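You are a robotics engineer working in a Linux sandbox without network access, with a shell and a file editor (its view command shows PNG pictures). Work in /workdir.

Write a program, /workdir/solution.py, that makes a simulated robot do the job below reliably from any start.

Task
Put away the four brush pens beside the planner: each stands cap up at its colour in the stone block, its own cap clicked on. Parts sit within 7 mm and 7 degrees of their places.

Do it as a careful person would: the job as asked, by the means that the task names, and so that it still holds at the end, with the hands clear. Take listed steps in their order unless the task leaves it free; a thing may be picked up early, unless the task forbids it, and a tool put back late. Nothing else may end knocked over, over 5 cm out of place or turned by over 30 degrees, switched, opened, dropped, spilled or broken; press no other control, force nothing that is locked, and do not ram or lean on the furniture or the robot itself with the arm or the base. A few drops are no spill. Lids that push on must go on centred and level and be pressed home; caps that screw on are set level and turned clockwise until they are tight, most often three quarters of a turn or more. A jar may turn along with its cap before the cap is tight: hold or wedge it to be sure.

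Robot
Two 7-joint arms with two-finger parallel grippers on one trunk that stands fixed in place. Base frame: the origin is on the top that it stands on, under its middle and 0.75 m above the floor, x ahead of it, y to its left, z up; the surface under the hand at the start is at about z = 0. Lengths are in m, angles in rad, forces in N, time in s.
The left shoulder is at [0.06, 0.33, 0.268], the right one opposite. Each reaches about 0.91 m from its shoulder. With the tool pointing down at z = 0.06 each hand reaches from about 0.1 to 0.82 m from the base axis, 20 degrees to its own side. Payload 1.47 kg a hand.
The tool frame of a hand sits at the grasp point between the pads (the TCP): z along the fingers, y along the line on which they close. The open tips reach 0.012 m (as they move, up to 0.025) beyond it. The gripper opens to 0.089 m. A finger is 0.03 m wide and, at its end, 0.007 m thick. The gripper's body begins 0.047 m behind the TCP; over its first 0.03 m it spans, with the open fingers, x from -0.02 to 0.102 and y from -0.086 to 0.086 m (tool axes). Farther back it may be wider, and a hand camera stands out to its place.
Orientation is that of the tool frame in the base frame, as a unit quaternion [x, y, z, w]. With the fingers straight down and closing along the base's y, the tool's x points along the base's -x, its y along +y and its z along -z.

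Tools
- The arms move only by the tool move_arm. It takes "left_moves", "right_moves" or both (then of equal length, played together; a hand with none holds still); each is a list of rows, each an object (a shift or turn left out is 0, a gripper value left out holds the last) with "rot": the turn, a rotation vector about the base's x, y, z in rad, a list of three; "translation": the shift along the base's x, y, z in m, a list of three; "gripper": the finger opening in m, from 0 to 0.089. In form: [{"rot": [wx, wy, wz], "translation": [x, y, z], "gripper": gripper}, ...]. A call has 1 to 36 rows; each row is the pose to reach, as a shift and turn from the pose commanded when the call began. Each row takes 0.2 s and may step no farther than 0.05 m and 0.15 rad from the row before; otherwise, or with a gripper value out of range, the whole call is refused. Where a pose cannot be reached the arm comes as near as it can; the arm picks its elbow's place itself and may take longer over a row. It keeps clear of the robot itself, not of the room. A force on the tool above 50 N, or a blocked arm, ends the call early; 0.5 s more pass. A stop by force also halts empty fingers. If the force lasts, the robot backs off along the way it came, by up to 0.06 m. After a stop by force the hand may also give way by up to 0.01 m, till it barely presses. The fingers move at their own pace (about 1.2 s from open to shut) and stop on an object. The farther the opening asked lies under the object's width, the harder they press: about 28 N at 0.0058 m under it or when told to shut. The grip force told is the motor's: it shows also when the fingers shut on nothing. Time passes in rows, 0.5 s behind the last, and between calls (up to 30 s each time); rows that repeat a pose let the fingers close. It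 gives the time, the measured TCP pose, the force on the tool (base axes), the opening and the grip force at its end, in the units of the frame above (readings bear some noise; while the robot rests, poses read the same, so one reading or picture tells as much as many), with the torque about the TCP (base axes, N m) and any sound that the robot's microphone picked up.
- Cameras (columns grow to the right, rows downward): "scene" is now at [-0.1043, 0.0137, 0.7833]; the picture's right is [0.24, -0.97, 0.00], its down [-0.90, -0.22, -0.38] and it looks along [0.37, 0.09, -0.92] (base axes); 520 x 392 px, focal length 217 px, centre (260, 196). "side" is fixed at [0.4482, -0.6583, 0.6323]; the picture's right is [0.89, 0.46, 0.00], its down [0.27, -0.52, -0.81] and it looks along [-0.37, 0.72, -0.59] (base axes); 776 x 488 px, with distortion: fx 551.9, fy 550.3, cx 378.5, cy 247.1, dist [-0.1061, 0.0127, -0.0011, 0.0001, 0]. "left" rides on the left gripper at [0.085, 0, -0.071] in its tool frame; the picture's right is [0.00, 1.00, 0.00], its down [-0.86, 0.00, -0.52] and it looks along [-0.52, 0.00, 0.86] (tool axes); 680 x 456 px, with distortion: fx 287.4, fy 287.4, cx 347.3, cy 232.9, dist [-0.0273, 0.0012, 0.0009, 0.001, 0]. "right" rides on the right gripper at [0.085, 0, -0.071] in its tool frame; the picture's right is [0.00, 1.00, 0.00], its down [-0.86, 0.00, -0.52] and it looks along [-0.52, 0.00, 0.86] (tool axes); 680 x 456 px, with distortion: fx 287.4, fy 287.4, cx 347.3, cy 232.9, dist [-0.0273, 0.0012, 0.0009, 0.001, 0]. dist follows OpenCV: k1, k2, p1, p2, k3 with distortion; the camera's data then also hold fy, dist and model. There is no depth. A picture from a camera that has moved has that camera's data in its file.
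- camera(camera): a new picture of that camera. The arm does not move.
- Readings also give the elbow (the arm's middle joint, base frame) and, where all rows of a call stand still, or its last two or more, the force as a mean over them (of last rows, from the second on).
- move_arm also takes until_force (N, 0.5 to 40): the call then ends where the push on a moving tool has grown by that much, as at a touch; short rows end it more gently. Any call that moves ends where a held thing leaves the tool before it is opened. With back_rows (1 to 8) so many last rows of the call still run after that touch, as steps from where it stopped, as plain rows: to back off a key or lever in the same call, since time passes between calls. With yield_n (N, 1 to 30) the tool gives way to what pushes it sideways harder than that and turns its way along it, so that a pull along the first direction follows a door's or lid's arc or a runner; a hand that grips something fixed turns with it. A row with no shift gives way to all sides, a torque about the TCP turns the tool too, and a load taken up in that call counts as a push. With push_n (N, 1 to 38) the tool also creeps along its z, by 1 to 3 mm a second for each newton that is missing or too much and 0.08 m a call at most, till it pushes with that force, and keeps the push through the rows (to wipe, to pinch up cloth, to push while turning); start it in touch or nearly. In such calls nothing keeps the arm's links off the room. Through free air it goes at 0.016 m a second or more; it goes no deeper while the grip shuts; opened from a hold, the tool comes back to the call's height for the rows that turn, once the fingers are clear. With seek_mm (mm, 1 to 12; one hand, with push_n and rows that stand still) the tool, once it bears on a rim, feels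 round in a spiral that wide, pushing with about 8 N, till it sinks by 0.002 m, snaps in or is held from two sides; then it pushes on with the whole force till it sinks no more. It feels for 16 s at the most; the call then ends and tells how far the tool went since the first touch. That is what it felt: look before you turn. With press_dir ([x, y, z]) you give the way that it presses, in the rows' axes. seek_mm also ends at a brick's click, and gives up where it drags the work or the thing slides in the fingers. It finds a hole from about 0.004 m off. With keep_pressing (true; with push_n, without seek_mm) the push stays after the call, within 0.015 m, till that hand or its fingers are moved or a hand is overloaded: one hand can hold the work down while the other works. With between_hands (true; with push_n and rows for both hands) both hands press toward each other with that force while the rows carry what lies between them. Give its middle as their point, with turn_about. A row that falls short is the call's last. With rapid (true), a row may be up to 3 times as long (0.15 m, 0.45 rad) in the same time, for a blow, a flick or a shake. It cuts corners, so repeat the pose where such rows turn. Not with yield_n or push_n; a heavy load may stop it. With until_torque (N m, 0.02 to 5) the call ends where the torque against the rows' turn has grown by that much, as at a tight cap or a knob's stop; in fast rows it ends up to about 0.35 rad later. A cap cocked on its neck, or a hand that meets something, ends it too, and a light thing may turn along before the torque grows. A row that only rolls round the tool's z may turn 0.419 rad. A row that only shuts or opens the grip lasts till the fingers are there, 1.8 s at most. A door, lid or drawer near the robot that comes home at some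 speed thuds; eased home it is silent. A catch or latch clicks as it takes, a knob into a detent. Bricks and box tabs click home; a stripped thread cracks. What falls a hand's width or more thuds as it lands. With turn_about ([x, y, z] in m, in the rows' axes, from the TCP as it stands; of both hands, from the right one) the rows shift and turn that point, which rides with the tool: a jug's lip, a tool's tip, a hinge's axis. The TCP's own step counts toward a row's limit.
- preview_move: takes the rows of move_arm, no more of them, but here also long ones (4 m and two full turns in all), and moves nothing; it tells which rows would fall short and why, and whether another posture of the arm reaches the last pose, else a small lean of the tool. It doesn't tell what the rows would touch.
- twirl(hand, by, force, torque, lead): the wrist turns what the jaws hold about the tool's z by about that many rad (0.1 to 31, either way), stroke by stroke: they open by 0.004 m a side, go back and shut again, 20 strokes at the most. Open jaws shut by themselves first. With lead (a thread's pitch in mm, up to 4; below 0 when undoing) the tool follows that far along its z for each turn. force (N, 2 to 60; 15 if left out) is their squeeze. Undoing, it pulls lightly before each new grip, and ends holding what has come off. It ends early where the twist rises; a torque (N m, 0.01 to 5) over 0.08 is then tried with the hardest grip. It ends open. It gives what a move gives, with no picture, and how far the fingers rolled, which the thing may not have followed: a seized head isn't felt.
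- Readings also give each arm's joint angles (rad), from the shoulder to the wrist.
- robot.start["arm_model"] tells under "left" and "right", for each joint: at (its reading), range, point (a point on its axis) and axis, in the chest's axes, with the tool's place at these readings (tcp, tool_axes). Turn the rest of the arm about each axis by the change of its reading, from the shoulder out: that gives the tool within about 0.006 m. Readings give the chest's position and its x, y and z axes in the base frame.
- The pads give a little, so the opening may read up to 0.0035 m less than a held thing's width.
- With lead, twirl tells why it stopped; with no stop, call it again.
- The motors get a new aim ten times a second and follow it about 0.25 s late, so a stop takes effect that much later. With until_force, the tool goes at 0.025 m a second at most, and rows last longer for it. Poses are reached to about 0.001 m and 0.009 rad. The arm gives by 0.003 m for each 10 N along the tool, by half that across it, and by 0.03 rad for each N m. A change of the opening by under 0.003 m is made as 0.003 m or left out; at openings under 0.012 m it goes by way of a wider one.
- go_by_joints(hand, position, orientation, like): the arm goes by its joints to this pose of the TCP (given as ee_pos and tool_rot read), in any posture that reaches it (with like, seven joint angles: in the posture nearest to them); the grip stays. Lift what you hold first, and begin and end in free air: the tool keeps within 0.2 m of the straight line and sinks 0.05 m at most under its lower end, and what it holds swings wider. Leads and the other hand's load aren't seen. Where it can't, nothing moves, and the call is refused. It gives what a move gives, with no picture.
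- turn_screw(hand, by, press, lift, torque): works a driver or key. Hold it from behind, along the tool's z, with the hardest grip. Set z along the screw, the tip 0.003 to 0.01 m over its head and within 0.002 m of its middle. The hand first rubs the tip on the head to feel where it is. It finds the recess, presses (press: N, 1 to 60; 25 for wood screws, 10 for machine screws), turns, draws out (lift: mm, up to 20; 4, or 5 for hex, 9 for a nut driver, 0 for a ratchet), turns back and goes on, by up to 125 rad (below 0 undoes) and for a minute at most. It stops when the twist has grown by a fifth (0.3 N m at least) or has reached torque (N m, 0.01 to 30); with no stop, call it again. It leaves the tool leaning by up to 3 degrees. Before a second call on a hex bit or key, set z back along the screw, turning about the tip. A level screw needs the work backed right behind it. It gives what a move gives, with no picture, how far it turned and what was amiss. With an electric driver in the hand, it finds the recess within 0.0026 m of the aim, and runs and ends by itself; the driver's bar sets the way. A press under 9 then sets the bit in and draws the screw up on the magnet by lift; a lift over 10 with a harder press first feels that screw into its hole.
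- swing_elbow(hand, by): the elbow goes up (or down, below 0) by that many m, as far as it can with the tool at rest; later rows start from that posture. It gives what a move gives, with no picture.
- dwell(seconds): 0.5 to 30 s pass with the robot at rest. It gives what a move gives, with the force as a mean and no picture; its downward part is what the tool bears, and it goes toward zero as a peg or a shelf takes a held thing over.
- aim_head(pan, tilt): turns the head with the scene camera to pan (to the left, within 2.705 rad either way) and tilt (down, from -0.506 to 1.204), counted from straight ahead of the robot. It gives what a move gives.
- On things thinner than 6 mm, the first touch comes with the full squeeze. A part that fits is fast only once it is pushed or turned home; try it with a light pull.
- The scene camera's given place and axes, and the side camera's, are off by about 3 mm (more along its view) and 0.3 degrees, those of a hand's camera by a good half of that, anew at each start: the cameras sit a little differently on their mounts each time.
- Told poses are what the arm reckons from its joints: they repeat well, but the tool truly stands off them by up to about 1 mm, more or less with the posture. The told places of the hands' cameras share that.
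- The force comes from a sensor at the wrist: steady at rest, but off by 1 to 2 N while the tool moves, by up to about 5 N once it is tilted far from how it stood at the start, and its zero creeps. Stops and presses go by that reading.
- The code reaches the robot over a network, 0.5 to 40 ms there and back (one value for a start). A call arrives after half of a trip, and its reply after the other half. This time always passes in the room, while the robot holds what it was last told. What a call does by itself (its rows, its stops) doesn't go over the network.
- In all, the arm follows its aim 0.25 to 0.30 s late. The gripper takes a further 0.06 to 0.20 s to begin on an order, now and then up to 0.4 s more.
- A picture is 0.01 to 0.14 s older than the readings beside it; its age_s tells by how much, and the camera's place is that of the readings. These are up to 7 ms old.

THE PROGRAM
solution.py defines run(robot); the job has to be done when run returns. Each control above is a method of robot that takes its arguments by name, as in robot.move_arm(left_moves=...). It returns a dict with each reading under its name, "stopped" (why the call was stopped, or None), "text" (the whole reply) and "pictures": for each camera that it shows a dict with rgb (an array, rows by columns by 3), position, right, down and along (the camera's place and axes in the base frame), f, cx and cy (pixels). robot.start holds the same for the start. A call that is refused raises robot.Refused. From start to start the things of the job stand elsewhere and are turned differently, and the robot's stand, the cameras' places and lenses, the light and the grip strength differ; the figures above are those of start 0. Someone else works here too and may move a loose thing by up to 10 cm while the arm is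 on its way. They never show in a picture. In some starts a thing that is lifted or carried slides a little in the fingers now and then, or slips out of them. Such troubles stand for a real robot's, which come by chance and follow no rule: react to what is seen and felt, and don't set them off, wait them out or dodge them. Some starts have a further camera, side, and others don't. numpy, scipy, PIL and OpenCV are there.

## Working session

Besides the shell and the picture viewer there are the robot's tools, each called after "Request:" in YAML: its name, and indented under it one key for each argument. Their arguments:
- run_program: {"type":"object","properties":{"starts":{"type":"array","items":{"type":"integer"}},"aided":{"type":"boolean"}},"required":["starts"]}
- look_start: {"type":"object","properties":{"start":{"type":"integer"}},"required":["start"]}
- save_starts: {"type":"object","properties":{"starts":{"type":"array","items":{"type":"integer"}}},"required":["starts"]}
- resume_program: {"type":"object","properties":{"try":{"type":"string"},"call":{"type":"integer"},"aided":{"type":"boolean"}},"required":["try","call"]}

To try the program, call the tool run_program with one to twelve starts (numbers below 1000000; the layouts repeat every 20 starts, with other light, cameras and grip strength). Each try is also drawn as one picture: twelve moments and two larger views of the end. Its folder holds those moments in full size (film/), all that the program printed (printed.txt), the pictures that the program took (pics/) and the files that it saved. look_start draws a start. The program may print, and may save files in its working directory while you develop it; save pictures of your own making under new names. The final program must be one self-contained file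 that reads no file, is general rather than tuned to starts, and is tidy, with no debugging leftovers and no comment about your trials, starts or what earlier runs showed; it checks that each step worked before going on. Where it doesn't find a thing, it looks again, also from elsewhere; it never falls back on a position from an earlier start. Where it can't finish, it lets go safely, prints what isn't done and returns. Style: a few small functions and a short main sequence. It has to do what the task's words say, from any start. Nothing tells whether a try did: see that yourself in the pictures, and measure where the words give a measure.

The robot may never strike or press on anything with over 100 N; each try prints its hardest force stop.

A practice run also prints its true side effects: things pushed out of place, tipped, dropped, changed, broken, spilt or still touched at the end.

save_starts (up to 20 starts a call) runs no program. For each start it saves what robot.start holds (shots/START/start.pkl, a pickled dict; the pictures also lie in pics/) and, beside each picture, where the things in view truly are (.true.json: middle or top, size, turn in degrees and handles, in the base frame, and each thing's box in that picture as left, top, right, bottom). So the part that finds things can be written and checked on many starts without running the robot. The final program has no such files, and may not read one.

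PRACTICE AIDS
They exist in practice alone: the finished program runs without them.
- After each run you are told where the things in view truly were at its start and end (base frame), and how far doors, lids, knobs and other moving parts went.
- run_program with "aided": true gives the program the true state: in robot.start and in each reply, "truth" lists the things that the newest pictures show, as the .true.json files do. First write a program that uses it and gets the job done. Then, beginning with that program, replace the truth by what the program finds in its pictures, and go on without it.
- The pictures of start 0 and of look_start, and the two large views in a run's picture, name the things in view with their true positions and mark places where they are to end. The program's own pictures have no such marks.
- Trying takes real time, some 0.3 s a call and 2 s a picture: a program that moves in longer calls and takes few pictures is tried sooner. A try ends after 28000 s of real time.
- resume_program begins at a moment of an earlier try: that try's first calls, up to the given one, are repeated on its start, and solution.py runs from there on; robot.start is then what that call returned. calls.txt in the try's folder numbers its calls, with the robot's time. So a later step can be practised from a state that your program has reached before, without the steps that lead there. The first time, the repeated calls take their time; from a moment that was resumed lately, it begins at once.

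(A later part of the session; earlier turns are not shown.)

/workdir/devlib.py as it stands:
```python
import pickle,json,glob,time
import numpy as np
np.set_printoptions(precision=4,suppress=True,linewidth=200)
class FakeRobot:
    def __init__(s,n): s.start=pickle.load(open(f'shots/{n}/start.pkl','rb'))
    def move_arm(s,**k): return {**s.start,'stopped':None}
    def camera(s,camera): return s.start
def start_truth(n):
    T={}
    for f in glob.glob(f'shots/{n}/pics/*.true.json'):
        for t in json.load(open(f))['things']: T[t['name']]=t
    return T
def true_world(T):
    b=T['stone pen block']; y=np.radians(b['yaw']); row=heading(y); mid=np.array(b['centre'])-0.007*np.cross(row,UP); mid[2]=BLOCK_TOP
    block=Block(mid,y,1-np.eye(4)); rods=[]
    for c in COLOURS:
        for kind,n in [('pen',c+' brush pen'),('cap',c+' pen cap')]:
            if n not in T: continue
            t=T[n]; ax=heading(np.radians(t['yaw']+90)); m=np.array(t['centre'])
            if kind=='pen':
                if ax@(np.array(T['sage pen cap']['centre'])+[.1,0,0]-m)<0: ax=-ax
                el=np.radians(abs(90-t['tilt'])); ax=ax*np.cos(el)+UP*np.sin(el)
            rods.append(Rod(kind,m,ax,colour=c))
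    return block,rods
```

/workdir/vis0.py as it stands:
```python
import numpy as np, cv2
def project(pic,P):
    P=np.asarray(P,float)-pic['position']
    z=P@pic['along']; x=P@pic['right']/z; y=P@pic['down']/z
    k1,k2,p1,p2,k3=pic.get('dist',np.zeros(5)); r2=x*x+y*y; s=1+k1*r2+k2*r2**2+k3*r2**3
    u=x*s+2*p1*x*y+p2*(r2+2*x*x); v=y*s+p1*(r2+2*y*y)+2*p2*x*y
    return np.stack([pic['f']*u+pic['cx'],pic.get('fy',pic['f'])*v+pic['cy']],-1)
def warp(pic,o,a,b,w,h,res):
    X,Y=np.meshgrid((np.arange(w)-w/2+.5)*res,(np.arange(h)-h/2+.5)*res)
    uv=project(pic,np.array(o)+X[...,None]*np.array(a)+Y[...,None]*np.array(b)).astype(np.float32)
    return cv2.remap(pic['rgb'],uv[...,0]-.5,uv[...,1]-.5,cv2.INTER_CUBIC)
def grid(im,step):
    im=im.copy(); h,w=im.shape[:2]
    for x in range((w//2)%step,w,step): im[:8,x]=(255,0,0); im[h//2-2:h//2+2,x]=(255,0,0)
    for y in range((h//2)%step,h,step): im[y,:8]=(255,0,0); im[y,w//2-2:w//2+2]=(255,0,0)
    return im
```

```bash
cd /workdir && cat src/e_job.py src/z_dev.py
```

```text
# ---------------------------------------------------------------- the job

WORK_MIDDLE = np.array([0.3, 0.0, 0.0055])
LOOKOUTS = [(0.3, 0.03), (0.42, -0.18), (0.42, 0.18), (0.3, -0.3), (0.3, 0.3), (0.45, -0.42), (0.45, 0.42), (0.22, -0.1)]
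PARKED = np.array([1.3, -0.2, -2.3, 1.85, -0.15, 1.4, -1.0])  # hand and elbow outward, the shoulder's bulge backward
PROBES = 0.001 * np.array([  # ahead and aside, to feel for a pen's tip or, more widely, for a hole
    [0, 0], [2, 0], [-2, 0], [-1, 1.6], [1, -1.6], [1, 1.6], [-1, -1.6], [4, 0], [-4, 0], [-3, -1.6], [3, 1.6]])
ATTEMPTS = 16


def nearest(rods, like, within):
    """The rod of the same kind that lies nearest to a given one, if it is near enough."""
    rods = [rod for rod in rods if rod.kind == like.kind and np.linalg.norm(rod.middle - like.middle) < within]
    return min(rods, key=lambda rod: np.linalg.norm(rod.middle - like.middle), default=None)


def in_tool(rod, pos, rot):
    return Rod(rod.kind, (rod.middle - pos) @ rot, rod.axis @ rot, colour=rod.colour)


def name_colours(rods, colours):
    """Give each of the colours to the rod that it fits, all of them at once."""
    for rod in rods:
        rod.colour = None
    columns = [list(COLOURS).index(colour) for colour in colours]
    costs = np.array([rod.costs[columns] for rod in rods]).reshape(len(rods), len(columns))
    for i, k in zip(*linear_sum_assignment(costs)):
        rods[i].colour = colours[k]


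class Job:
    def __init__(self, robot):
        self.hands = [Hand(robot, "left"), Hand(robot, "right")]
        self.hand, self.route, self.block, self.loose = self.hands[0], None, None, []
        self.to_do = {"pen": set(COLOURS), "cap": set(COLOURS)}
        self.filled = set()  # the holes that hold a pen, or may do so
        self.tries = dict.fromkeys(COLOURS, 0)

    # ---- getting about

    def other(self, hand):
        return self.hands[hand is self.hands[0]]

    def posts(self, hand, but=None):
        """All that an arm has to keep clear of, as upright cylinders."""
        posts = FIXED_POSTS + [[*each.base[:2], 0.06, 0, 0.3] for each in self.hands]
        posts += [[*self.other(hand).base[:2], 0.07, 0.22, 0.6]]
        if self.block:
            posts += posts_of(self.block)
            posts += [[*self.block.holes[colour][:2], 0.007, 0, CAPPED_TOP] for colour in self.filled - {but}]
        return np.array(posts)

    def park(self, hand):
        if np.abs(hand.joints - PARKED).max() > 0.2:
            hand.travel(PARKED, self.posts(hand))

    def call_on(self, hand):
        """Give one hand the desk to itself."""
        self.park(self.other(hand))
        self.hand = hand

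    def plan_delivery(self, hand, held, aside=0.0):
        """The best way for a hand to face at a rod's hole: rating, bearing and the joint angles to begin in.
        To cap a pen, the hand has to see it with no other in line."""
        hole = self.block.holes[held.colour]
        beside = any(np.linalg.norm(self.block.holes[other] - hole) < 0.1 for other in self.filled - {held.colour})
        angles = [angle for angle in np.radians(np.arange(70, 300, 10))
                  if held.kind == "pen" or not beside or abs(heading(angle) @ self.block.row) < 0.75]
        paths = [DELIVERY[held.kind](self.block, held, angle, aside) for angle in angles]
        rating, index, joints = hand.plan(paths, self.posts(hand, but=held.colour))
        return rating, angles[index], joints

    def choose_grasp(self, rod):
        """The hand, grip, route and posture that suit a rod and, if its colour is known, the way to its hole."""
        options = []
        for grip, hand in itertools.product(GRIPS, self.hands):
            if options and max(option[0] for option in options) >= 0.7 * grip.merit:
                break
            routes = [grasp_path(rod, grip, asides + CHANCE.uniform(-0.015, 0.015)) for asides in ASIDES]
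            rating, index, joints = hand.plan(routes, self.posts(hand), HALF_LENGTH[rod.kind])
            if rating > 0 and rod.colour:
                rating = min(rating, 3 * self.plan_delivery(hand, in_tool(rod, *grasp_pose(rod, grip)))[0])
            options.append((rating * grip.merit, hand, grip, routes[index], joints))
        rating, *choice = max(options, key=lambda option: option[0])
        if rating <= 0:
            raise Trouble(f"no hand can take the {rod.kind} at {rod.middle.round(2)}")
        return choice

    # ---- finding

    def overlook(self, spot):
        """Look down on the desk from above a spot; notes the block and gives what seems to lie about."""
        hand, rot = self.hands[int(spot[1] < 0)], pitched(frame(-heading(0), -UP), 0.5)
        rating, _, joints = hand.plan([[(np.array([*spot, 0.44]) - rot @ CAMERA, rot, WIDE)]], self.posts(hand))
        if rating <= 0:
            return []
        self.call_on(hand)
        hand.travel(joints, self.posts(hand))
        pic = hand.picture()
        self.block = find_block(pic, spot, 0.28, self.block) or self.block
        return sorted(find_rods(pic, WORK_MIDDLE, 0.6), key=lambda rod: rod.middle[1])

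    def inspect(self, rod, within):
        """Bring a hand over a rod and measure it from two places; gives the grip that will take it."""
        for _ in range(3):
            hand, grip, self.route, joints = self.choose_grasp(rod)
            self.call_on(hand)
            hand.travel(joints, self.posts(hand))
            pics = []
            for pose in self.route[2:4]:
                hand.go(*pose)
                pics.insert(0, hand.picture())
            views = [nearest(find_rods(pic, rod.middle, 0.16, 0.0007), rod, within + 0.008) for pic in pics]
            found = None not in views and stereo_rod(pics, views)
            if not found or not nearest([found], rod, within) or not -0.005 < found.middle[2] < 0.07:
                break
            settled = np.linalg.norm(found.middle - rod.middle) < 0.02 and found.axis @ rod.axis > 0.98
            rod.middle, rod.axis, rod.costs = found.middle, found.axis, found.costs
            if settled:
                return grip
            hand.go(*self.route[0])
        raise Trouble(f"the {rod.kind} is not where it was")

    def confirm(self, rod):
        """Take a close look at what seems to be a rod; gives it back if it is one."""
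        try:
            self.inspect(rod, within=0.035)
            self.hand.go(*self.route[0])
            return rod
        except Trouble:
            self.recover()

    def lying(self, kind, colour):
        return next((rod for rod in self.loose if (rod.kind, rod.colour) == (kind, colour)), None)

    def survey(self):
        """Look from one place after another till all that is left to do is found."""
        known, self.loose = self.loose, []
        for spot in LOOKOUTS:
            for rod in self.overlook(spot):
                if self.block and not nearest(self.loose, rod, 0.025):
                    rod = nearest(known, rod, 0.015) or self.confirm(rod)
                    if rod and not nearest(self.loose, rod, 0.012):
                        self.loose.append(rod)
            for kind in self.to_do:
                name_colours([rod for rod in self.loose if rod.kind == kind], sorted(self.to_do["cap"]))
            if all(self.lying(kind, colour) for kind, colours in self.to_do.items() for colour in colours):
                break
        if self.block is None:
            raise Trouble("the block is not to be seen")

    # ---- handling

    def pick(self, kind, colour):
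        """Take a rod up; gives how it sits in the hand."""
        rod = self.lying(kind, colour)
        if rod is None:
            raise Trouble(f"the {colour} {kind} is not to be seen")
        self.loose.remove(rod)
        grip, hand = self.inspect(rod, within=0.012), self.hand
        flat = abs(rod.axis[2]) < 0.05
        if flat:
            rod.axis = unit(rod.axis * [1, 1, 0])
        pos, rot = grasp_pose(rod, grip)
        hand.go(pos + 0.085 * UP, rot, grip.opening)
        hand.go(pos + 0.02 * UP, rot)
        if hand.move(pos - 0.006 * UP, rot, step=0.0015, until_force=2.5)["stopped"]:
            if hand.pos[2] > pos[2] + 0.005:
                raise Trouble(f"something lies in the way of the fingers at the {colour} {kind}")
            if flat:
                rod.middle[2] += hand.pos[2] - pos[2] + 0.0007
            hand.move(hand.pos + 0.0005 * UP)
        hand.move(grip=0.0)
        hand.keep_hold()
        held = in_tool(rod, hand.pos, hand.rot)
        held.middle[1] = 0
        self.route[-1] = hand.pos, hand.rot, grip.opening
        hand.go(pos + 0.085 * UP)
        hand.go(self.route[0][0])
        hand.keep_hold()
        return held

    def approach(self, held):
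        """Carry a rod to the block, find the block anew and turn the rod upright in front of its hole."""
        hand = self.hand
        for aside in (0, 0.06, -0.06, 0):
            hole = self.block.holes[held.colour]
            rating, angle, joints = self.plan_delivery(hand, held, aside)
            if rating > 0:
                hand.travel(joints, self.posts(hand), HALF_LENGTH[held.kind])
                hand.keep_hold()
                block = find_block(hand.picture(), self.block.middle, 0.12, self.block)
                self.block = block or self.block
                if block and np.linalg.norm(block.holes[held.colour] - hole) < 0.01:
                    path = DELIVERY[held.kind](block, held, angle, aside)
                    hand.go(*path[2][:2])
                    return path, angle
        raise Trouble(f"the {hand.name} hand finds no way to the {held.colour} hole")

    def aim(self, held, hole, angle):
        """Bring the butt of the held pen over a hole, going by how the pen shows in the fingers."""
        hand = self.hand
        for _ in range(4):
            hand.keep_hold()
            held = held_pen(hand.picture(), hand, held)
            if not held:
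                raise Trouble("the pen is not to be seen in the fingers")
            above, rot = upright_pose(held, angle, hole + HOVER * UP)
            if np.linalg.norm(above - hand.pos) < 0.003:
                break
            hand.go(above, rot)
        return held

    def stand(self, colour):
        held = self.pick("pen", colour)
        path, angle = self.approach(held)
        hand, hole = self.hand, self.block.holes[colour]
        self.filled.add(colour)
        held = self.aim(held, hole, angle)
        rim = hole - hand.rot @ (held.middle - PEN_LENGTH / 2 * held.axis)
        for probe in 1.5 * PROBES @ [heading(angle), heading(angle + np.pi / 2)]:
            hand.go(rim + probe + 0.006 * UP)
            hand.move(rim + probe - DEPTH * UP, step=0.002, until_force=8)
            hand.keep_hold()
            if hand.pos[2] < rim[2] - 0.01:
                break
            hand.go(hand.pos + 0.005 * UP)
        else:
            raise Trouble("the pen does not enter its hole")
        hand.move(grip=0.02)
        self.to_do["pen"].discard(colour)
        hand.go(hand.pos - 0.025 * heading(angle))
        hand.go(hand.pos + 0.06 * UP - 0.02 * heading(angle))
        hand.go(*path[0][:2])

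    def lean(self, path, colour):
        """How far the neck of a standing pen is off its hole, as seen from two places."""
        pics, upright = [], np.array([*self.block.holes[colour][:2], NECK])
        for pose in path[2:4]:
            self.hand.go(*pose[:2])
            pics.append(self.hand.picture())
        lines = [(standing_pen(pic, upright), UP) for pic in pics]
        seen = all(point is not None for point, _ in lines)
        lean = stereo_line(pics, lines, upright)[0] - upright if seen else None
        if lean is None or np.linalg.norm(lean) > 0.01:
            self.to_do["pen"].add(colour)
            raise Trouble(f"the {colour} pen is not to be seen in its hole")
        self.to_do["pen"].discard(colour)
        return lean

    def slip_on(self, seat, lean, angle):
        """Lower the held cap over a pen's brush, a little elsewhere each time that it catches; tells if it went on."""
        hand, entry = self.hand, seat + 1.2 * lean + ENTRY * UP
        hand.go(entry - 0.03 * heading(angle))
        for probe in PROBES @ [heading(angle), heading(angle + np.pi / 2)]:
            hand.keep_hold()
            inward = 0.0009 + 2 * (CAP_CORNERS - hand.width)  # the cap settles toward the palm, most on its flats
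            spot = entry + probe + inward * heading(angle)
            hand.go(spot)
            if not hand.move(spot - 0.034 * UP, step=0.002, until_force=2.5)["stopped"]:
                return True
            hand.keep_hold()
            hand.go(np.array([*hand.pos[:2], entry[2]]))
        hand.go(entry - 0.03 * heading(angle))
        return False

    def cap(self, colour):
        path, angle = self.approach(self.pick("cap", colour))
        hand, seat = self.hand, path[-1][0]
        for _ in range(2):
            lean = self.lean(path, colour)
            if self.slip_on(seat, lean, angle):
                break
        else:
            raise Trouble("the cap does not go onto its pen")
        beyond = np.array([*(hand.pos - 0.6 * lean)[:2], seat[2] - 0.012])
        if not any("snap" in hand.move(beyond, step=0.002, until_force=force)["text"] for force in (10, 16, 24)):
            raise Trouble("the cap does not click")
        hand.move(grip=0.022)
        self.to_do["cap"].discard(colour)
        hand.go(hand.pos - 0.04 * heading(angle))
        hand.go(*path[0][:2])

    def recover(self):
        """Draw the hand out from among the things, and lay what it holds back where that came from."""
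        hand = self.hand
        if hand.pos[2] < CLEAR:
            if hand.holds():
                hand.move(hand.pos + 0.05 * UP)
            else:
                hand.move(grip=min(max(hand.width + 0.004, 0.022), WIDE))
            hand.move(hand.pos - 0.045 * hand.rot[:, 2])
            hand.move(hand.pos + max(CLEAR + 0.03 - hand.pos[2], 0) * UP)
        if hand.holds():
            pos, rot, opening = self.route[-1]
            hand.travel(hand.plan([self.route], self.posts(hand))[2], self.posts(hand), held=0.09)
            hand.go(*self.route[4][:2])
            hand.move(pos, rot, step=0.004, until_force=2)
            hand.move(grip=opening)
            hand.go(*self.route[4][:2])
            hand.go(*self.route[0])
        if hand.width < WIDE - 0.005:
            hand.move(grip=WIDE)

    def crowding(self, colour):
        """How near the loose things of a colour lie to the other colours' holes."""
        return min((np.linalg.norm(rod.middle - hole) for rod in self.loose if rod.colour == colour
                    for other, hole in self.block.holes.items() if other != colour), default=1)

    def work(self):
        """Finish one colour after another; those that keep failing go last."""
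        self.survey()
        for *_, colour in sorted((self.tries[each] // 2, self.crowding(each), each) for each in self.to_do["cap"]):
            self.tries[colour] += 1
            if self.lying("pen", colour) or colour not in self.filled:
                self.stand(colour)
            self.cap(colour)


def run(robot):
    job = Job(robot)
    for attempt in range(ATTEMPTS + 3):
        try:
            job.recover()
            if job.to_do["cap"] and attempt < ATTEMPTS:
                job.work()
            for hand in job.hands:
                job.park(hand)
            break
        except (Trouble, robot.Refused) as trouble:
            print(f"Trying again: {trouble}.")
    for kind, colours in job.to_do.items():
        if colours:
            print(f"Not done: {kind} of {', '.join(sorted(colours))}.")


# ======== dev only
import sys, pickle, traceback
np.set_printoptions(precision=4, suppress=True, linewidth=200)
LOG = []
def _truth(o):
    t = o.get('truth')
    if isinstance(t, dict): t = t['things']
    return {x['name']: x for x in t if 'brush pen' in x['name'] or 'pen cap' in x['name'] or 'block' in x['name']} if t else None
class Recorder:
    def __init__(s, robot): s._r = robot; s.start = robot.start; s.Refused = robot.Refused; s.n = 0
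    def __getattr__(s, name):
        f = getattr(s._r, name)
        def call(**kw):
            fr = sys._getframe(1); st = []
            while fr: st.append(fr.f_code.co_name); fr = fr.f_back
            e = dict(call=name, stack=[x for x in st[::-1] if not x.startswith(('_', '<', 'run'))], kw={k: v for k, v in kw.items() if 'moves' not in k})
            e['hand'] = kw.get('hand') or kw.get('camera') or ('left' if 'left_moves' in kw else 'right')
            try: o = f(**kw)
            except s.Refused as r:
                e['refused'] = str(r); LOG.append(e); raise
            s.n += 1; e['n'] = s.n
            e['reply'] = {k: v for k, v in o.items() if k != 'truth'}; e['truth'] = _truth(o); LOG.append(e)
            return o
        return call
def _wrap(name):
    f = globals()[name]
    def g(*a, **k):
        r = f(*a, **k)
        def plain(x):
            if isinstance(x, (Rod, Block)): return {k: (v.copy() if hasattr(v, 'copy') else v) for k, v in vars(x).items()}
            if isinstance(x, Hand): return dict(pos=x.pos.copy(), rot=x.rot.copy(), width=x.width, name=x.name)
            if isinstance(x, (list, tuple)): return [plain(y) for y in x]
            return x
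        LOG.append(dict(fn=name, args=plain(a), kwargs=k, result=plain(r))); return r
    globals()[name] = g
for _n in ['find_rods', 'find_block', 'stereo_rod', 'pen_colour_costs', 'held_pen', 'held_cap', 'standing_pen', 'stereo_line', 'in_tool']:
    if _n in globals(): _wrap(_n)
ATTEMPTS = 7
TRUE_COLOURS = False
_pcc = pen_colour_costs
def pen_colour_costs(pic, pen):
    r = _pcc(pic, pen); T = {}
    for e in LOG: T.update(e.get('truth') or {})
    if not TRUE_COLOURS or not T: return r
    return np.array([np.linalg.norm(np.array(T[c + ' brush pen']['centre']) - pen.middle) * 20 if c + ' brush pen' in T else 9 for c in COLOURS])
_print = print
def print(*a):
    LOG.append(dict(note=' '.join(map(str, a)))); _print(sum('n' in e for e in LOG), *a)
_run = run
def run(robot):
    LOG.append(dict(call='start', stack=[], truth=_truth(robot.start), reply={k: v for k, v in robot.start.items() if k not in ('truth', 'pictures')}))
    try: _run(Recorder(robot))
    except Exception: print(traceback.format_exc()[-700:])
    finally: pickle.dump(LOG, open('log.pkl', 'wb'))
```

```bash
cd /workdir && cat src/c_see.py
```

```text
# ---------------------------------------------------------------- seeing

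COLOURS = {"ochre": (155, 120, 55), "sand": (195, 175, 150), "sage": (95, 105, 80), "rose": (140, 95, 95)}
CAP_TINTS = np.array([[0.92, 0.3, -0.75], [1.13, 0.69, 0.46], [0.41, 0.2, -0.14], [0.78, 0.1, -0.02]])  # log(body / collar)
PEN_TINTS = np.array([  # log(brush / cone), log(dotted / plain)
    [[0.18, -0.28, -0.74], [0.19, 0.07, -0.01]], [[0.3, -0.07, -0.23], [0.26, 0.15, 0.11]],
    [[0.08, -0.22, -0.42], [0.07, 0.05, 0.01]], [[0.16, -0.36, -0.46], [0.13, 0.02, 0.01]]])
PEN_TEAL = 0.166  # from the butt to the brush
PEN_OUTLINE = 0.001 * np.array([[-3, 0, 30, 138, 142, 153, 166, 178], [0, 8, 9.5, 9.5, 8.3, 7.8, 4.5, 0]])  # along, width
NECK = 0.157  # the height of a standing pen's plain part, above its lettering
CAP_COLLAR = 0.0175  # the teal part at the mouth
SWATCH_OFFSET, SWATCH_HALF = 0.0268, np.array([0.0146, 0.011])


@dataclass(eq=False)
class Rod:
    """A pen or a cap; its axis runs from the butt to the tip, or from the closed end to the mouth."""
    kind: str
    middle: np.ndarray
    axis: np.ndarray
    costs: np.ndarray = 0.0  # how badly each of the colours fits it
    colour: str = None


@dataclass
class Block:
    middle: np.ndarray  # of the row of holes, on the top
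    angle: float
    costs: np.ndarray  # how badly each of the colours has fitted each swatch so far

    def __post_init__(self):
        self.row, self.side = heading(self.angle), heading(self.angle - np.pi / 2)
        places = linear_sum_assignment(self.costs.T)[1]
        self.holes = {colour: self.middle + HOLE_ROW[k] * self.row for colour, k in zip(COLOURS, places)}


def sample(pic, points):
    """The picture's colours at a grid of points in space; black where they are out of view."""
    rel = points - pic["position"]
    depth = np.maximum(rel @ pic["along"], 1e-3)
    x, y = rel @ pic["right"] / depth, rel @ pic["down"] / depth
    k1, k2, p1, p2, k3 = pic.get("dist", np.zeros(5))
    r2 = np.minimum(x * x + y * y, 4.0)
    radial = 1 + r2 * (k1 + r2 * (k2 + r2 * k3))
    u = pic["f"] * (x * radial + 2 * p1 * x * y + p2 * (r2 + 2 * x * x)) + pic["cx"] - 0.5
    v = pic.get("fy", pic["f"]) * (y * radial + p1 * (r2 + 2 * y * y) + 2 * p2 * x * y) + pic["cy"] - 0.5
    return cv2.remap(pic["rgb"].astype(np.float32), u.astype(np.float32), v.astype(np.float32), cv2.INTER_LINEAR)


def grid(origin, first, along_first, second, along_second):
    """Points of a plane, indexed by the steps along its first and its second direction."""
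    return origin + along_first[:, None, None] * first + along_second[None, :, None] * second


def top_view(pic, centre, half, pitch):
    steps = np.arange(-half, half, pitch)
    points = grid(centre, heading(0), steps, heading(np.pi / 2), steps)
    return sample(pic, points), points


def coolness(rgb):
    return (np.minimum(rgb[..., 1], rgb[..., 2]) - rgb[..., 0]) / (rgb.max(-1) + 15)


def teal(rgb):
    """From 0 to 1: how surely a colour, lit from above, is that of the barrels."""
    return np.clip((coolness(rgb) - 0.07) / 0.09, 0, 1)


def chroma(rgb):
    logs = np.log(np.asarray(rgb, float) + 8)
    return logs - logs.mean(-1, keepdims=True)


def colour_costs(rgb):
    return np.linalg.norm(chroma(rgb) - chroma(list(COLOURS.values())), axis=1)


def centre_line(pic, middle, axis, side, half, reach=0.008):
    """Shift and turn a line, within the plane of axis and side, onto the middle of the teal band near it."""
    along, across = np.arange(-half, half, 0.001), np.arange(-reach, reach + 1e-6, 0.0004)
    for _ in range(3):
        band = teal(sample(pic, grid(middle, axis, along, side, across)))
        full = band.sum(1) * 0.0004 > 0.004
        if full.sum() < 0.3 * len(along):
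            return None
        offsets, stations = band[full] @ across / band[full].sum(1), along[full]
        weights = np.ones(len(stations))
        for _ in range(4):
            slope, offset = np.polyfit(stations, offsets, 1, w=weights)
            weights = 1 / np.hypot(1, (offsets - slope * stations - offset) / 0.0003)
        middle, axis, side = middle + offset * side, unit(axis + slope * side), unit(side - slope * axis)
    return middle, axis


def strip(pic, origin, axis, along, reach):
    """The colours on a band along a line, turned to face the camera, in steps of 0.5 mm across."""
    side = unit(np.cross(axis, origin - pic["position"]))
    return sample(pic, grid(origin, axis, along, side, np.arange(-reach, reach + 1e-6, 0.0005)))


def teal_run(rgb):
    """The row at which the barrel, with which a strip begins, gives way to the brush."""
    rows = coolness(rgb).max(1)
    level = np.median(rows[:len(rows) // 3])
    return np.argmax(np.cumsum(np.clip(rows - level + 0.1, -0.1, 0.03)))


def dark_widths(rgb):
    """How wide the dark band down the middle of a strip is in each row; its narrower side counts."""
    red, middle = rgb[..., 0] + 5, rgb.shape[1] // 2
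    dark = np.clip((0.76 - red / np.percentile(red, 85, axis=1, keepdims=True)) / 0.3, 0, 1)
    halves = [np.maximum.accumulate(half[:, -16:], axis=1) for half in (dark[:, :middle], dark[:, :middle:-1])]
    return np.minimum(*halves).sum(1) * 0.001


def match_pen(pic, middle, axis):
    """The uncapped pen on this line, if there is one: a dark band of a pen's outline, teal but for the brush.
    One end may be marred by a neighbour."""
    along = np.arange(-200, 201) * 0.001
    rgb = strip(pic, middle, axis, along, 0.016)
    rows = dark_widths(rgb), teal(rgb[:, 26:39]).max(1), ~rgb[:, [20, 44]].any(-1).all(1)
    fits = []
    for way, scale in itertools.product((1, -1), np.arange(0.96, 1.17, 0.02)):
        reach = round(102 * scale)
        stations = PEN_LENGTH / 2 + way * along[200 - reach:201 + reach] / scale
        barrel = (stations > -0.002) & (stations < PEN_TEAL)
        width, tint, unseen = (sliding_window_view(row, len(stations)) for row in rows)
        misfit = np.minimum(np.abs(width / scale - np.interp(stations, *PEN_OUTLINE)) / 0.003, 1) + np.abs(tint - barrel) / 2
        misfit[unseen] = 1.5
        ends = [misfit[:, np.abs(stations - end) < 0.012].mean(1) for end in (0, PEN_TEAL)]
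        total = misfit[:, barrel].mean(1) + np.min(ends, 0) + 0.3 * np.max(ends, 0)
        fits.append((total.min(), way, along[total.argmin() + reach], unseen[total.argmin(), 5:-5].any()))
    total, way, shift, cut_off = min(fits)
    return Rod("pen", middle + shift * axis, way * axis) if total < 1.25 and not cut_off else None


def pen_at(pic, middle, axis):
    line = centre_line(pic, middle, axis, np.cross(UP, axis), 0.06)
    return line and match_pen(pic, *line)


def cap_at(pic, collar):
    """The cap whose teal collar is here, if a body of one of the four colours joins it."""
    core = slice(15, 34)

    def view(angle, near, far):
        return strip(pic, collar, -heading(angle), np.arange(near, far, 0.001), 0.012)

    def stands_out(angle):
        logs = np.log(view(angle, 0.014, 0.052) + 8)
        profile = logs[:20].mean(0)
        around = [profile[:6].mean(0), profile[-6:].mean(0), logs[-4:, core].mean((0, 1))]
        contrast = np.minimum([np.linalg.norm(profile[core] - other, axis=1).mean() for other in around], 0.6)
        return contrast.min() + 0.2 * contrast.mean() - 2 * np.linalg.norm(logs[:20, core].std(0), axis=1).mean()

    def sharpness(angle):
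        logs = np.log(view(angle, -0.004, 0.034) + 8)
        return sum(np.square(np.diff(part.mean(0), axis=0)).sum() for part in (logs[:9], logs[16:]))

    rough = max(np.radians(np.arange(0, 360, 5)), key=stands_out)
    angle = max(rough + np.radians(np.arange(-10, 10.1, 0.5)), key=sharpness)
    body, band = view(angle, 0.015, 0.034)[:, core], view(angle, -0.004, 0.004)[:, core]
    matt = np.argsort(body[..., 2].mean(0))[:7]
    tint = np.log(body[:, matt].mean((0, 1)) + 8) - np.log(band[:, matt].mean((0, 1)) + 8)
    costs = np.linalg.norm(tint - CAP_TINTS, axis=1)
    in_view = view(angle, -0.012, 0.042).any(-1).all()
    if not in_view or stands_out(rough) < 0.15 or costs.min() > 0.4 or teal(body).mean() > 0.1 or teal(band).mean() < 0.5:
        return None
    return Rod("cap", collar - (CAP_LENGTH - CAP_COLLAR) / 2 * heading(angle), heading(angle), costs)


def longest_line(points):
    """The middle and direction of the narrow band that holds the most of these points."""
    def crowd(angle):
        counts, edges = np.histogram((points - points.mean(0)) @ heading(angle), 200, (-0.2, 0.2))
        counts = np.convolve(counts, np.ones(5), "same")
        return counts.max(), angle, edges[counts.argmax()] + 0.001

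    _, angle, offset = max(crowd(angle) for angle in np.radians(np.arange(180)))
    near = np.abs((points - points.mean(0)) @ heading(angle) - offset) < 0.007
    return np.median(points[near], axis=0), heading(angle + np.pi / 2), near


def off_pens(points, pens):
    """Those of the points that lie on none of the pens."""
    for pen in pens:
        along = (points - pen.middle) @ pen.axis
        across = np.linalg.norm(points - pen.middle - along[:, None] * pen.axis, axis=1)
        points = points[(np.abs(along) > PEN_LENGTH / 2 + 0.004) | (across > 0.007)]
    return points


def find_rods(pic, centre, half, pitch=0.001):
    """The loose pens and caps around centre, taken to lie at its height."""
    rgb, points = top_view(pic, centre, half, pitch)
    mask = ndimage.binary_closing(ndimage.gaussian_filter(teal(rgb), 0.0008 / pitch) > 0.5, iterations=2)
    labels, _ = ndimage.label(mask & (points[..., 0] < DESK_DEPTH))
    blobs = [points[box][labels[box] == label] for label, box in enumerate(ndimage.find_objects(labels), 1)]
    pens = []
    for blob in sorted(blobs, key=len, reverse=True):
        blob = off_pens(blob, pens)
        while 200e-6 < len(blob) * pitch ** 2 < 6000e-6:
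            middle, axis, near = longest_line(blob)
            pens += filter(None, [pen_at(pic, middle, axis)])
            blob = off_pens(blob[~near], pens)
    rests = [off_pens(blob, pens) for blob in blobs]
    collars = [rest for rest in rests if 40e-6 < len(rest) * pitch ** 2 < 500e-6 and np.linalg.norm(rest.std(0)) < 0.011]
    rods = pens + [cap_at(pic, collar.mean(0)) for collar in collars]
    return [rod for rod in rods if rod and rod.middle[0] < DESK_DEPTH]


def block_template(angle, pitch):
    steps = np.arange(-0.11, 0.11 + 1e-6, pitch)
    points = grid(np.zeros(3), heading(0), steps, heading(np.pi / 2), steps)
    along, across = points @ heading(angle), points @ heading(angle - np.pi / 2)
    local = np.abs(along[..., None] - HOLE_ROW).min(-1)
    shade = np.where((np.abs(along) < 0.093) & (np.abs(across - 0.007) < 0.0355), 1.0, 0.5)
    shade[(local < SWATCH_HALF[0]) & (np.abs(across - SWATCH_OFFSET) < SWATCH_HALF[1])] = 0.4
    shade[np.hypot(local, across) < 0.008] = 0.3
    return shade.astype(np.float32), ((np.abs(along) < 0.097) & (np.abs(across - 0.007) < 0.038)).astype(np.float32)


def edge_offsets(pic, spots, outward, reach, brightness):
    """How far from each spot, along its direction, the picture brightens fastest, and how fast."""
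    steps = np.arange(-reach, reach, 0.0002)
    profiles = brightness(sample(pic, spots[:, None] + steps[:, None] * outward[:, None]), axis=-1)
    rise = ndimage.gaussian_filter1d(profiles, 3, order=1)
    return steps[rise.argmax(1)], rise.max(1)


def mount_error(pic, hand):
    """How far a hand's camera truly sits from its nominal place, in the tool frame, going by the open fingers."""
    spots, outward = [], []
    for side, edge in itertools.product((1, -1), FINGER_EDGES):
        start, end = (edge + [0, hand.width / 2, 0]) * [1, side, 1]
        spots += list(np.linspace(start, end, 12))
        outward += [side * unit(np.cross(start - CAMERA, end - start))] * 12
    spots, outward, error = np.array(spots), np.array(outward), np.zeros(3)
    for reach in (0.006, 0.003, 0.002):
        offsets, _ = edge_offsets(pic, hand.pos + (spots - error) @ hand.rot.T, outward @ hand.rot.T, reach, np.max)
        error += least_squares(lambda v: (outward @ v + offsets) / 0.0003, np.zeros(3), loss="cauchy").x
    return error


def fit_swatches(pic, middle, angle):
    """Move the block's pose onto the edges of its swatches; also tells what share of them agrees."""
    steps = np.linspace(-0.8, 0.8, 9)
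    sides = [((sign, t), (sign, 0)) for sign in (-1, 1) for t in steps]
    sides += [(spot[::-1], normal[::-1]) for spot, normal in sides]
    spots = np.array([[x, SWATCH_OFFSET] + SWATCH_HALF * spot for x in HOLE_ROW for spot, _ in sides])
    normals = np.array([normal for _ in HOLE_ROW for _, normal in sides])
    for reach in (0.005, 0.003, 0.002):
        axes = np.array([heading(angle), heading(angle - np.pi / 2)])
        arms, outward = spots @ axes, normals @ axes
        offsets, rise = edge_offsets(pic, middle + arms, outward, reach, np.min)
        rates = np.column_stack([outward[:, :2], np.cross(arms, outward)[:, 2], np.ones(len(spots))])
        fit = least_squares(lambda v: rates @ v - offsets, np.zeros(4), loss="cauchy", f_scale=0.0004,
                            x_scale=[1, 1, 20, 1], gtol=1e-14)
        middle, angle = middle + [*fit.x[:2], 0], angle + fit.x[2]
    return middle, angle, np.mean((np.abs(fit.fun) < 0.0007) & (rise > 0.8))


def block_guesses(pic, centre, half, pitch=0.002):
    """The likeliest poses of the block around centre, each also shifted by one hole."""
    rgb, points = top_view(pic, np.array([*centre[:2], BLOCK_TOP]), half + 0.11, pitch)
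    white = ndimage.gaussian_filter(rgb.min(-1), 0.7)
    found = []
    for angle in np.radians(np.arange(0, 360, 4)):
        template, mask = block_template(angle, pitch)
        scores = np.nan_to_num(cv2.matchTemplate(white, template, cv2.TM_CCOEFF_NORMED, mask=mask), posinf=0, neginf=0)
        scores[scores > 1] = 0
        peak = np.unravel_index(scores.argmax(), scores.shape)
        found.append((scores.max(), angle, points[tuple(np.array(peak) + len(template) // 2)]))
    return [(middle + shift * heading(angle), angle)
            for _, angle, middle in sorted(found, key=lambda f: -f[0])[:5] for shift in (0, -0.045, 0.045)]


def find_block(pic, centre, half, known):
    """The block as this picture shows it, if it does; where it was last known to stand counts for something."""
    fits = [fit_swatches(pic, *guess) for guess in block_guesses(pic, centre, half)]
    if known:
        *pose, agreeing = fit_swatches(pic, known.middle, known.angle)
        fits.append((*pose, agreeing + 0.08))
    middle, angle, agreeing = max(fits, key=lambda fit: fit[2])
    if agreeing < 0.5:
        return None
    row, side = heading(angle), heading(angle - np.pi / 2)
    patches = [sample(pic, grid(middle + x * row + SWATCH_OFFSET * side, row, np.linspace(-0.012, 0.012, 13),
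                                side, np.linspace(-0.008, 0.008, 9))) for x in HOLE_ROW]
    costs = np.minimum([colour_costs(np.median(patch, axis=(0, 1))) for patch in patches], 0.3)
    return Block(middle, angle, costs + (known.costs if known else 0))


def triangulate(pics, points):
    """Where the sight lines from each picture's camera through its point come closest."""
    across = [np.eye(3) - np.outer(ray, ray) for ray in (unit(p - pic["position"]) for pic, p in zip(pics, points))]
    return np.linalg.solve(sum(across), sum(a @ pic["position"] for a, pic in zip(across, pics)))


def stereo_line(pics, lines, near):
    """The line in space that shows as each picture's (point, direction): its point nearest to near, and its axis."""
    normals = np.array([unit(np.cross(point - pic["position"], axis)) for pic, (point, axis) in zip(pics, lines)])
    axis = unit(np.cross(*normals))
    axis *= np.sign(axis @ lines[0][1])
    levels = [normal @ pic["position"] for normal, pic in zip(normals, pics)]
    return np.linalg.solve(np.vstack([normals, axis]), [*levels, axis @ near]), axis


def stereo_rod(pics, rods):
    """One rod in space from how it shows in two pictures, if they agree."""
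    if rods[0].axis @ rods[1].axis < 0.8:
        return None
    if rods[0].kind == "cap":
        collars = [rod.middle + (CAP_LENGTH - CAP_COLLAR) / 2 * rod.axis for rod in rods]
        middle = triangulate(pics, collars) - (CAP_LENGTH - CAP_COLLAR) / 2 * rods[0].axis
        return Rod("cap", middle, unit(rods[0].axis + rods[1].axis), (rods[0].costs + rods[1].costs) / 2)
    pen = match_pen(pics[0], *stereo_line(pics, [(rod.middle, rod.axis) for rod in rods], rods[0].middle))
    if pen:
        pen.costs = sum(pen_colour_costs(pic, pen) for pic in pics)
    return pen


def pen_tints(pic, pen):
    """How a pen's brush differs from the cone behind it, and its dotted stretch from the plain barrel."""
    butt, stations = pen.middle - PEN_LENGTH / 2 * pen.axis, np.arange(0.14, 0.185, 0.0005)

    def shade(start, end, reach):
        return np.log(strip(pic, butt, pen.axis, np.arange(start, end, 0.0005), reach).mean((0, 1)) + 8)

    edge = stations[teal_run(strip(pic, butt, pen.axis, stations, 0.0005))]
    return np.array([shade(edge + 0.002, edge + 0.006, 0.0005) - shade(edge - 0.007, edge - 0.0015, 0.0005),
                     shade(0.031, 0.053, 0.003) - (shade(0.015, 0.021, 0.003) + shade(0.064, 0.072, 0.003)) / 2])


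def pen_colour_costs(pic, pen):
    """How badly each of the four colours fits a pen; hue counts for more than brightness."""
    off = (pen_tints(pic, pen) - PEN_TINTS) * [[1], [2]]
    return np.linalg.norm(off - 0.75 * off.mean(-1, keepdims=True), axis=(1, 2))


def held_pen(pic, hand, pen):
    """The pen in the tool frame, from where its two ends show; pen is how it was last known to sit there."""
    pivot = pen.middle - pen.axis * pen.middle[0] / pen.axis[0]
    upper, lower = np.arange(0.035, 0.105, 0.0003), np.arange(-0.025, -0.125, -0.0005)
    last = teal_run(strip(pic, hand.pos + hand.rot @ pivot, hand.rot[:, 0], upper, 0.0015))
    red = np.percentile(strip(pic, hand.pos + hand.rot @ pivot, hand.rot[:, 0], lower, 0.0025)[..., 0], 25, axis=1)
    rise = ndimage.gaussian_filter1d(np.log(red + 30), 3, order=1)
    butt = np.argmax(rise > 0.35 * rise.max())
    butt += np.argmax(rise[butt:butt + 10])
    if rise.max() < 0.04 or not 30 < last < len(upper) - 5:
        return None
    sights = [unit(pivot + [end, 0, 0] - hand.eye) for end in (lower[butt], upper[last])]
    return seat_pen(pivot, hand.eye, sights, [(-PEN_LENGTH / 2, -0.0043), (PEN_TEAL - PEN_LENGTH / 2, -0.002)])


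def seat_pen(pivot, eye, sights, marks):
    """Slide and turn a pen through the pivot, between the pads, till its marks (along, outward) lie on the sights."""
    def pose(v):
        return pivot + v[0] * pitched(np.eye(3), v[1])[:, 0], pitched(np.eye(3), v[1])

    def misses(v):
        middle, rot = pose(v)
        return [np.cross(sight, middle + rot @ [along, 0, out] - eye)[1] * 1e3
                for sight, (along, out) in zip(sights, marks)]

    middle, rot = pose(least_squares(misses, [0.0, 0.0]).x)
    return Rod("pen", middle, rot[:, 0])


def standing_pen(pic, neck):
    """The point beside neck at which a standing pen's neck shows, going by its outline, if one does."""
    side = unit(np.cross(UP, neck - pic["position"]))
    heights, shifts = np.arange(-0.016, 0.02, 0.001), np.arange(-0.011, 0.011, 0.0001)
    halves, edges = np.interp(NECK - HOLE_FLOOR + heights, *PEN_OUTLINE) / 2 + 0.0003, []
    for sign in (-1, 1):
        across = sign * halves[:, None] + np.outer(1 + heights / 0.125, shifts)  # it leans from the hole
        redness = sample(pic, neck + heights[:, None, None] * UP + across[..., None] * side) @ [3, -2, 0]
        rise = sign * ndimage.gaussian_filter1d(redness, 5, order=1)
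        edges.append(np.maximum((np.sign(rise) * np.sqrt(np.abs(rise))).mean(0), 0))
    best = np.sqrt(edges).sum(0).argmax()
    return neck + shifts[best] * side if np.min(edges, 0)[best] > 0.75 else None
```

```bash
cd /workdir && cat ld.py chk.py show.py feas2.py
```

```text
import pickle,sys,glob,os
for f in ['a_head','b_arm','c_see','d_paths','e_job']: exec(open(f'/workdir/src/{f}.py').read())
exec(open('/workdir/devlib.py').read())
import vis0
def load(p): return pickle.load(open(f'/workdir/runs/{p}/log.pkl','rb'))
def toRod(d): return None if d is None else Rod(d['kind'],d['middle'].copy(),d['axis'].copy(),d['colour'])
def montage(ims,cols=2,sc=1,out='v/a.png',labels=None):
    a=[]
    for i,im in enumerate(ims):
        if isinstance(im,dict): im=im['rgb']
        im=np.ascontiguousarray(np.clip(im,0,255).astype(np.uint8)[...,::-1])
        im=cv2.resize(im,None,fx=sc,fy=sc,interpolation=cv2.INTER_AREA if sc<1 else cv2.INTER_CUBIC)
        cv2.putText(im,str(labels[i] if labels else i),(3,14),0,.5,(0,0,255),1); a.append(im)
    H=max(x.shape[0] for x in a); W=max(x.shape[1] for x in a)
    a=[np.pad(x,((0,H-x.shape[0]+1),(0,W-x.shape[1]+1),(0,0))) for x in a]
    while len(a)%cols: a.append(a[0]*0)
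    cv2.imwrite(out,np.vstack([np.hstack(a[i:i+cols]) for i in range(0,len(a),cols)]))
def world_of(L):
    T={}
    for e in L:
        if e.get('truth'):
            for k,v in e['truth'].items(): T.setdefault(k,v)
    return true_world(T)
def old_data():
    D=[]
    for r in ['008_start2','008_start3']:
        L=load(r); blk,rods=world_of(L)
        D+=[(r,e['args'],rods) for e in L if e.get('fn')=='find_rods']
    for n in range(20):
        blk,rods=true_world(start_truth(n)); P=FakeRobot(n).start['pictures']
        D+=[(f's{n}{h[0]}',(P[h],WORK_MIDDLE,0.6),rods) for h in ('left','right')]
    return D
def swap(s,start,end,new):
    i=s.index(start); j=s.index(end,i); return s[:i]+new+s[j:]
def edit(f,*pairs):
    s=open(f).read()
    for a,b in pairs:
        assert a in s,(f,a); s=s.replace(a,b)
    open(f,'w').write(s)
def replace_def(f,start,end,new):
    s=swap(open(f).read(),start,end,new); open(f,'w').write(s)
def calls_of(run,fn):
    """(n, entry, truth so far) for the logged calls of a function"""
    T={}; n=0; out=[]
    for e in load(run):
        n=e.get('n',n); T={**T,**(e.get('truth') or {})}
        if e.get('fn')==fn: out.append((n,e,T))
    return out
def project(pic,p):
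    rel=p-pic['position']; d=rel@pic['along']
    return np.array([pic['f']*(rel@pic['right'])/d+pic['cx'],pic['f']*(rel@pic['down'])/d+pic['cy']])
def lying(T):
    return {k:v for k,v in T.items() if ('brush pen' in k or 'pen cap' in k) and v['centre'][2]<0.07}
def runs(*pre): return sorted(r for r in os.listdir('runs') if r.startswith(pre) and os.path.exists(f'runs/{r}/log.pkl'))
def get_pic(run,n): return list([e for e in load(run) if e.get('n')==n][0]['reply']['pictures'].values())[0]
_load=load
def load(run):
    """runs before 013 placed the camera differently: put that right"""
    L=_load(run)
    if run>='013' or run<'011': return L
    class H: pass
    pose={}; eye={}; at={}
    for e in L:
        if e.get('call') in ('move_arm','go_by_joints') and 'reply' in e:
            h=e['hand']; r=e['reply']; x=H(); x.pos=np.array(r[h+'_ee_pos']); x.rot=Rotation.from_quat(r[h+'_tool_rot']).as_matrix(); x.width=r[h+'_width']; pose[h]=x
        if e.get('call')=='camera':
            h=e['hand']; x=pose[h]; pic=e['reply']['pictures'][h]
            if h not in eye: eye[h]=CAMERA+mount_error({**pic,'position':x.pos+x.rot@CAMERA},x)
            pic['position']=at[id(pic['rgb'])]=x.pos+x.rot@eye[h]
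        def fix(a):
            if isinstance(a,dict) and 'rgb' in a: a['position']=at[id(a['rgb'])]
            elif isinstance(a,list): [fix(b) for b in a]
        if 'fn' in e: fix(e['args'])
    return L
# summary of runs from their logs
exec(open('ld.py').read())
for r in runs(*sys.argv[1:]):
    L=load(r); n=max(e.get('n',0) for e in L)
    print(r,n,'refused',sum('refused' in e for e in L),'probes',sum('slip_on' in e.get('stack',[]) and 'until_force' in e.get('kw',{}) for e in L),'penprobes',sum(e.get('stack',[''])[-2:]==['stand','move'] and 'until_force' in e.get('kw',{}) for e in L),[e['note'][14:] for e in L if 'note' in e])
# usage: show.py run from to [from to ...] - compact listing of a log (mm)
exec(open('ld.py').read())
L=load(sys.argv[1]); R=list(map(int,sys.argv[2:])) or [0,10**6]; n=0; T={}; W={}
f=lambda v,k=1:' '.join(f'{x:.{k}f}' for x in np.ravel(v))
def true_holes():
    b=T['stone pen block']; row=heading(np.radians(b['yaw'])); mid=np.array(b['centre'])-0.007*np.cross(row,UP); mid[2]=BLOCK_TOP
    return mid+HOLE_ROW[:,None]*row
for e in L:
    n=e.get('n',n); T.update(e.get('truth') or {})
    if not any(a<=n<=b for a,b in zip(R[::2],R[1::2])): continue
    if 'note' in e: print('NOTE',e['note'])
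    elif 'fn' in e:
        r=e['result']
        if e['fn']=='find_rods': print('   rods',[(x['kind'],f(1e3*x['middle'][:2],0)) for x in r])
        elif e['fn']=='find_block': print('   block',r and 'err '+f(1e3*(r['middle']-true_holes().mean(0))))
        elif isinstance(r,dict): print('  ',e['fn'],f(1e3*r['middle']),'|',f(r['axis'],3))
        elif e['fn'] not in('pen_colour_costs','upright_line'): print('  ',e['fn'],None if r is None else [f(1e3*x) for x in r])
        elif r is None: print('  ',e['fn'],None)
    elif e['call']!='start':
        h=e['hand']; r=e.get('reply')
        if r is None: print('refused',e['refused'][:150]); continue
        if e['call']=='camera': print(n,'pic',h[0],e['stack'][-2:-1]); continue
        p=np.array(r[h+'_ee_pos']); rot=Rotation.from_quat(r[h+'_tool_rot']).as_matrix(); x=''
        near=[(np.linalg.norm(v['centre']-p),k,v) for k,v in (e.get('truth') or {}).items() if 'block' not in k]
        for d,k,v in sorted(near,key=lambda a:a[0])[:2]:
            if d<.045: x+=f" [{k[:2]}{'c' if 'cap' in k else 'p'} tool {f(1e3*(v['centre']-p)@rot)} tilt {v['tilt']}]"
        snd=[l for l in r['text'].split('\n') if 'heard' in l]
        print(n,e['call'][:2],h[0],[s for s in e['stack'] if s not in('move','go','swing')][-1:],f(1e3*p),'w',f(1e3*r[h+'_width']),'F',f(r[h+'_wrist_force']),('STOP '+r['stopped'][15:60]) if r['stopped'] else '',x,*snd)
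exec(open('ld.py').read())
from multiprocessing import Pool
def one(n):
    global CHANCE; CHANCE=np.random.default_rng(n); job=Job(FakeRobot(n%20)); job.block,job.loose=true_world(start_truth(n%20)); out=[]; t=time.process_time(); cnt=[0,0,0]
    def swing(self,goal):
        p=self.forward(np.linspace(self.joints,goal,20))[0]; d=unit(p[-1]-p[0]+1e-9)
        dev=np.linalg.norm(np.cross(p-p[0],d),axis=1).max()
        if dev>0.2 or p[:,2].min()<min(p[0,2],p[-1,2])-0.05: cnt[1]+=1; return False
        self.joints=goal.copy(); cnt[0]+=1; return True
    Hand.swing=swing
    def follow(hand,poses):
        for pos,rot,_ in poses:
            p0,r0,_,_=hand.forward(hand.joints[None]); w=Rotation.from_matrix(rot@r0[0].T).as_rotvec()
            for s in (.33,.67,1): hand.joints=hand.inverse(p0[0]+s*(pos-p0[0]),Rotation.from_rotvec(s*w).as_matrix()@r0[0],hand.joints[None],6)[0][0]
    def travel(hand,j,held=0.0):
        cnt[2]+=1
        try: hand.travel(j,job.posts(hand),held)
        except Trouble as e: out.append(f'NOWAY {hand.name} {hand.joints.round(1)}->{j.round(1)}'); hand.joints=j
    for c in sorted(COLOURS,key=job.crowding):
        for kind in ('pen','cap'):
            rod=job.lying(kind,c); job.loose.remove(rod)
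            try: hand,grip,route,j=job.choose_grasp(rod)
            except Trouble: out.append(f'{c}-{kind} NOGRASP'); job.filled.add(c); continue
            o=job.other(hand)
            if np.abs(o.joints-PARKED).max()>0.2: travel(o,PARKED)
            travel(hand,j); follow(hand,route+route[4:5]+route[:1])
            held=in_tool(rod,*grasp_pose(rod,grip))
            r,a,j=job.plan_delivery(hand,held)
            if r<0.1: out.append(f'{c[:3]}-{kind}:{hand.name[0]}{GRIPS.index(grip)} {r:.2f}@{np.degrees(a):.0f}')
            travel(hand,j,HALF_LENGTH[kind]); path=DELIVERY[kind](job.block,held,a,0); follow(hand,path+path[2:3]+path[:1])
            job.filled.add(c)
    for h in job.hands: travel(h,PARKED)
    return f'{n} swings,refused,travels {cnt} '+' '.join(out)+f' ({time.process_time()-t:.0f}s)'
with Pool(2) as p: print('\n'.join(p.map(one,range(40))))
```

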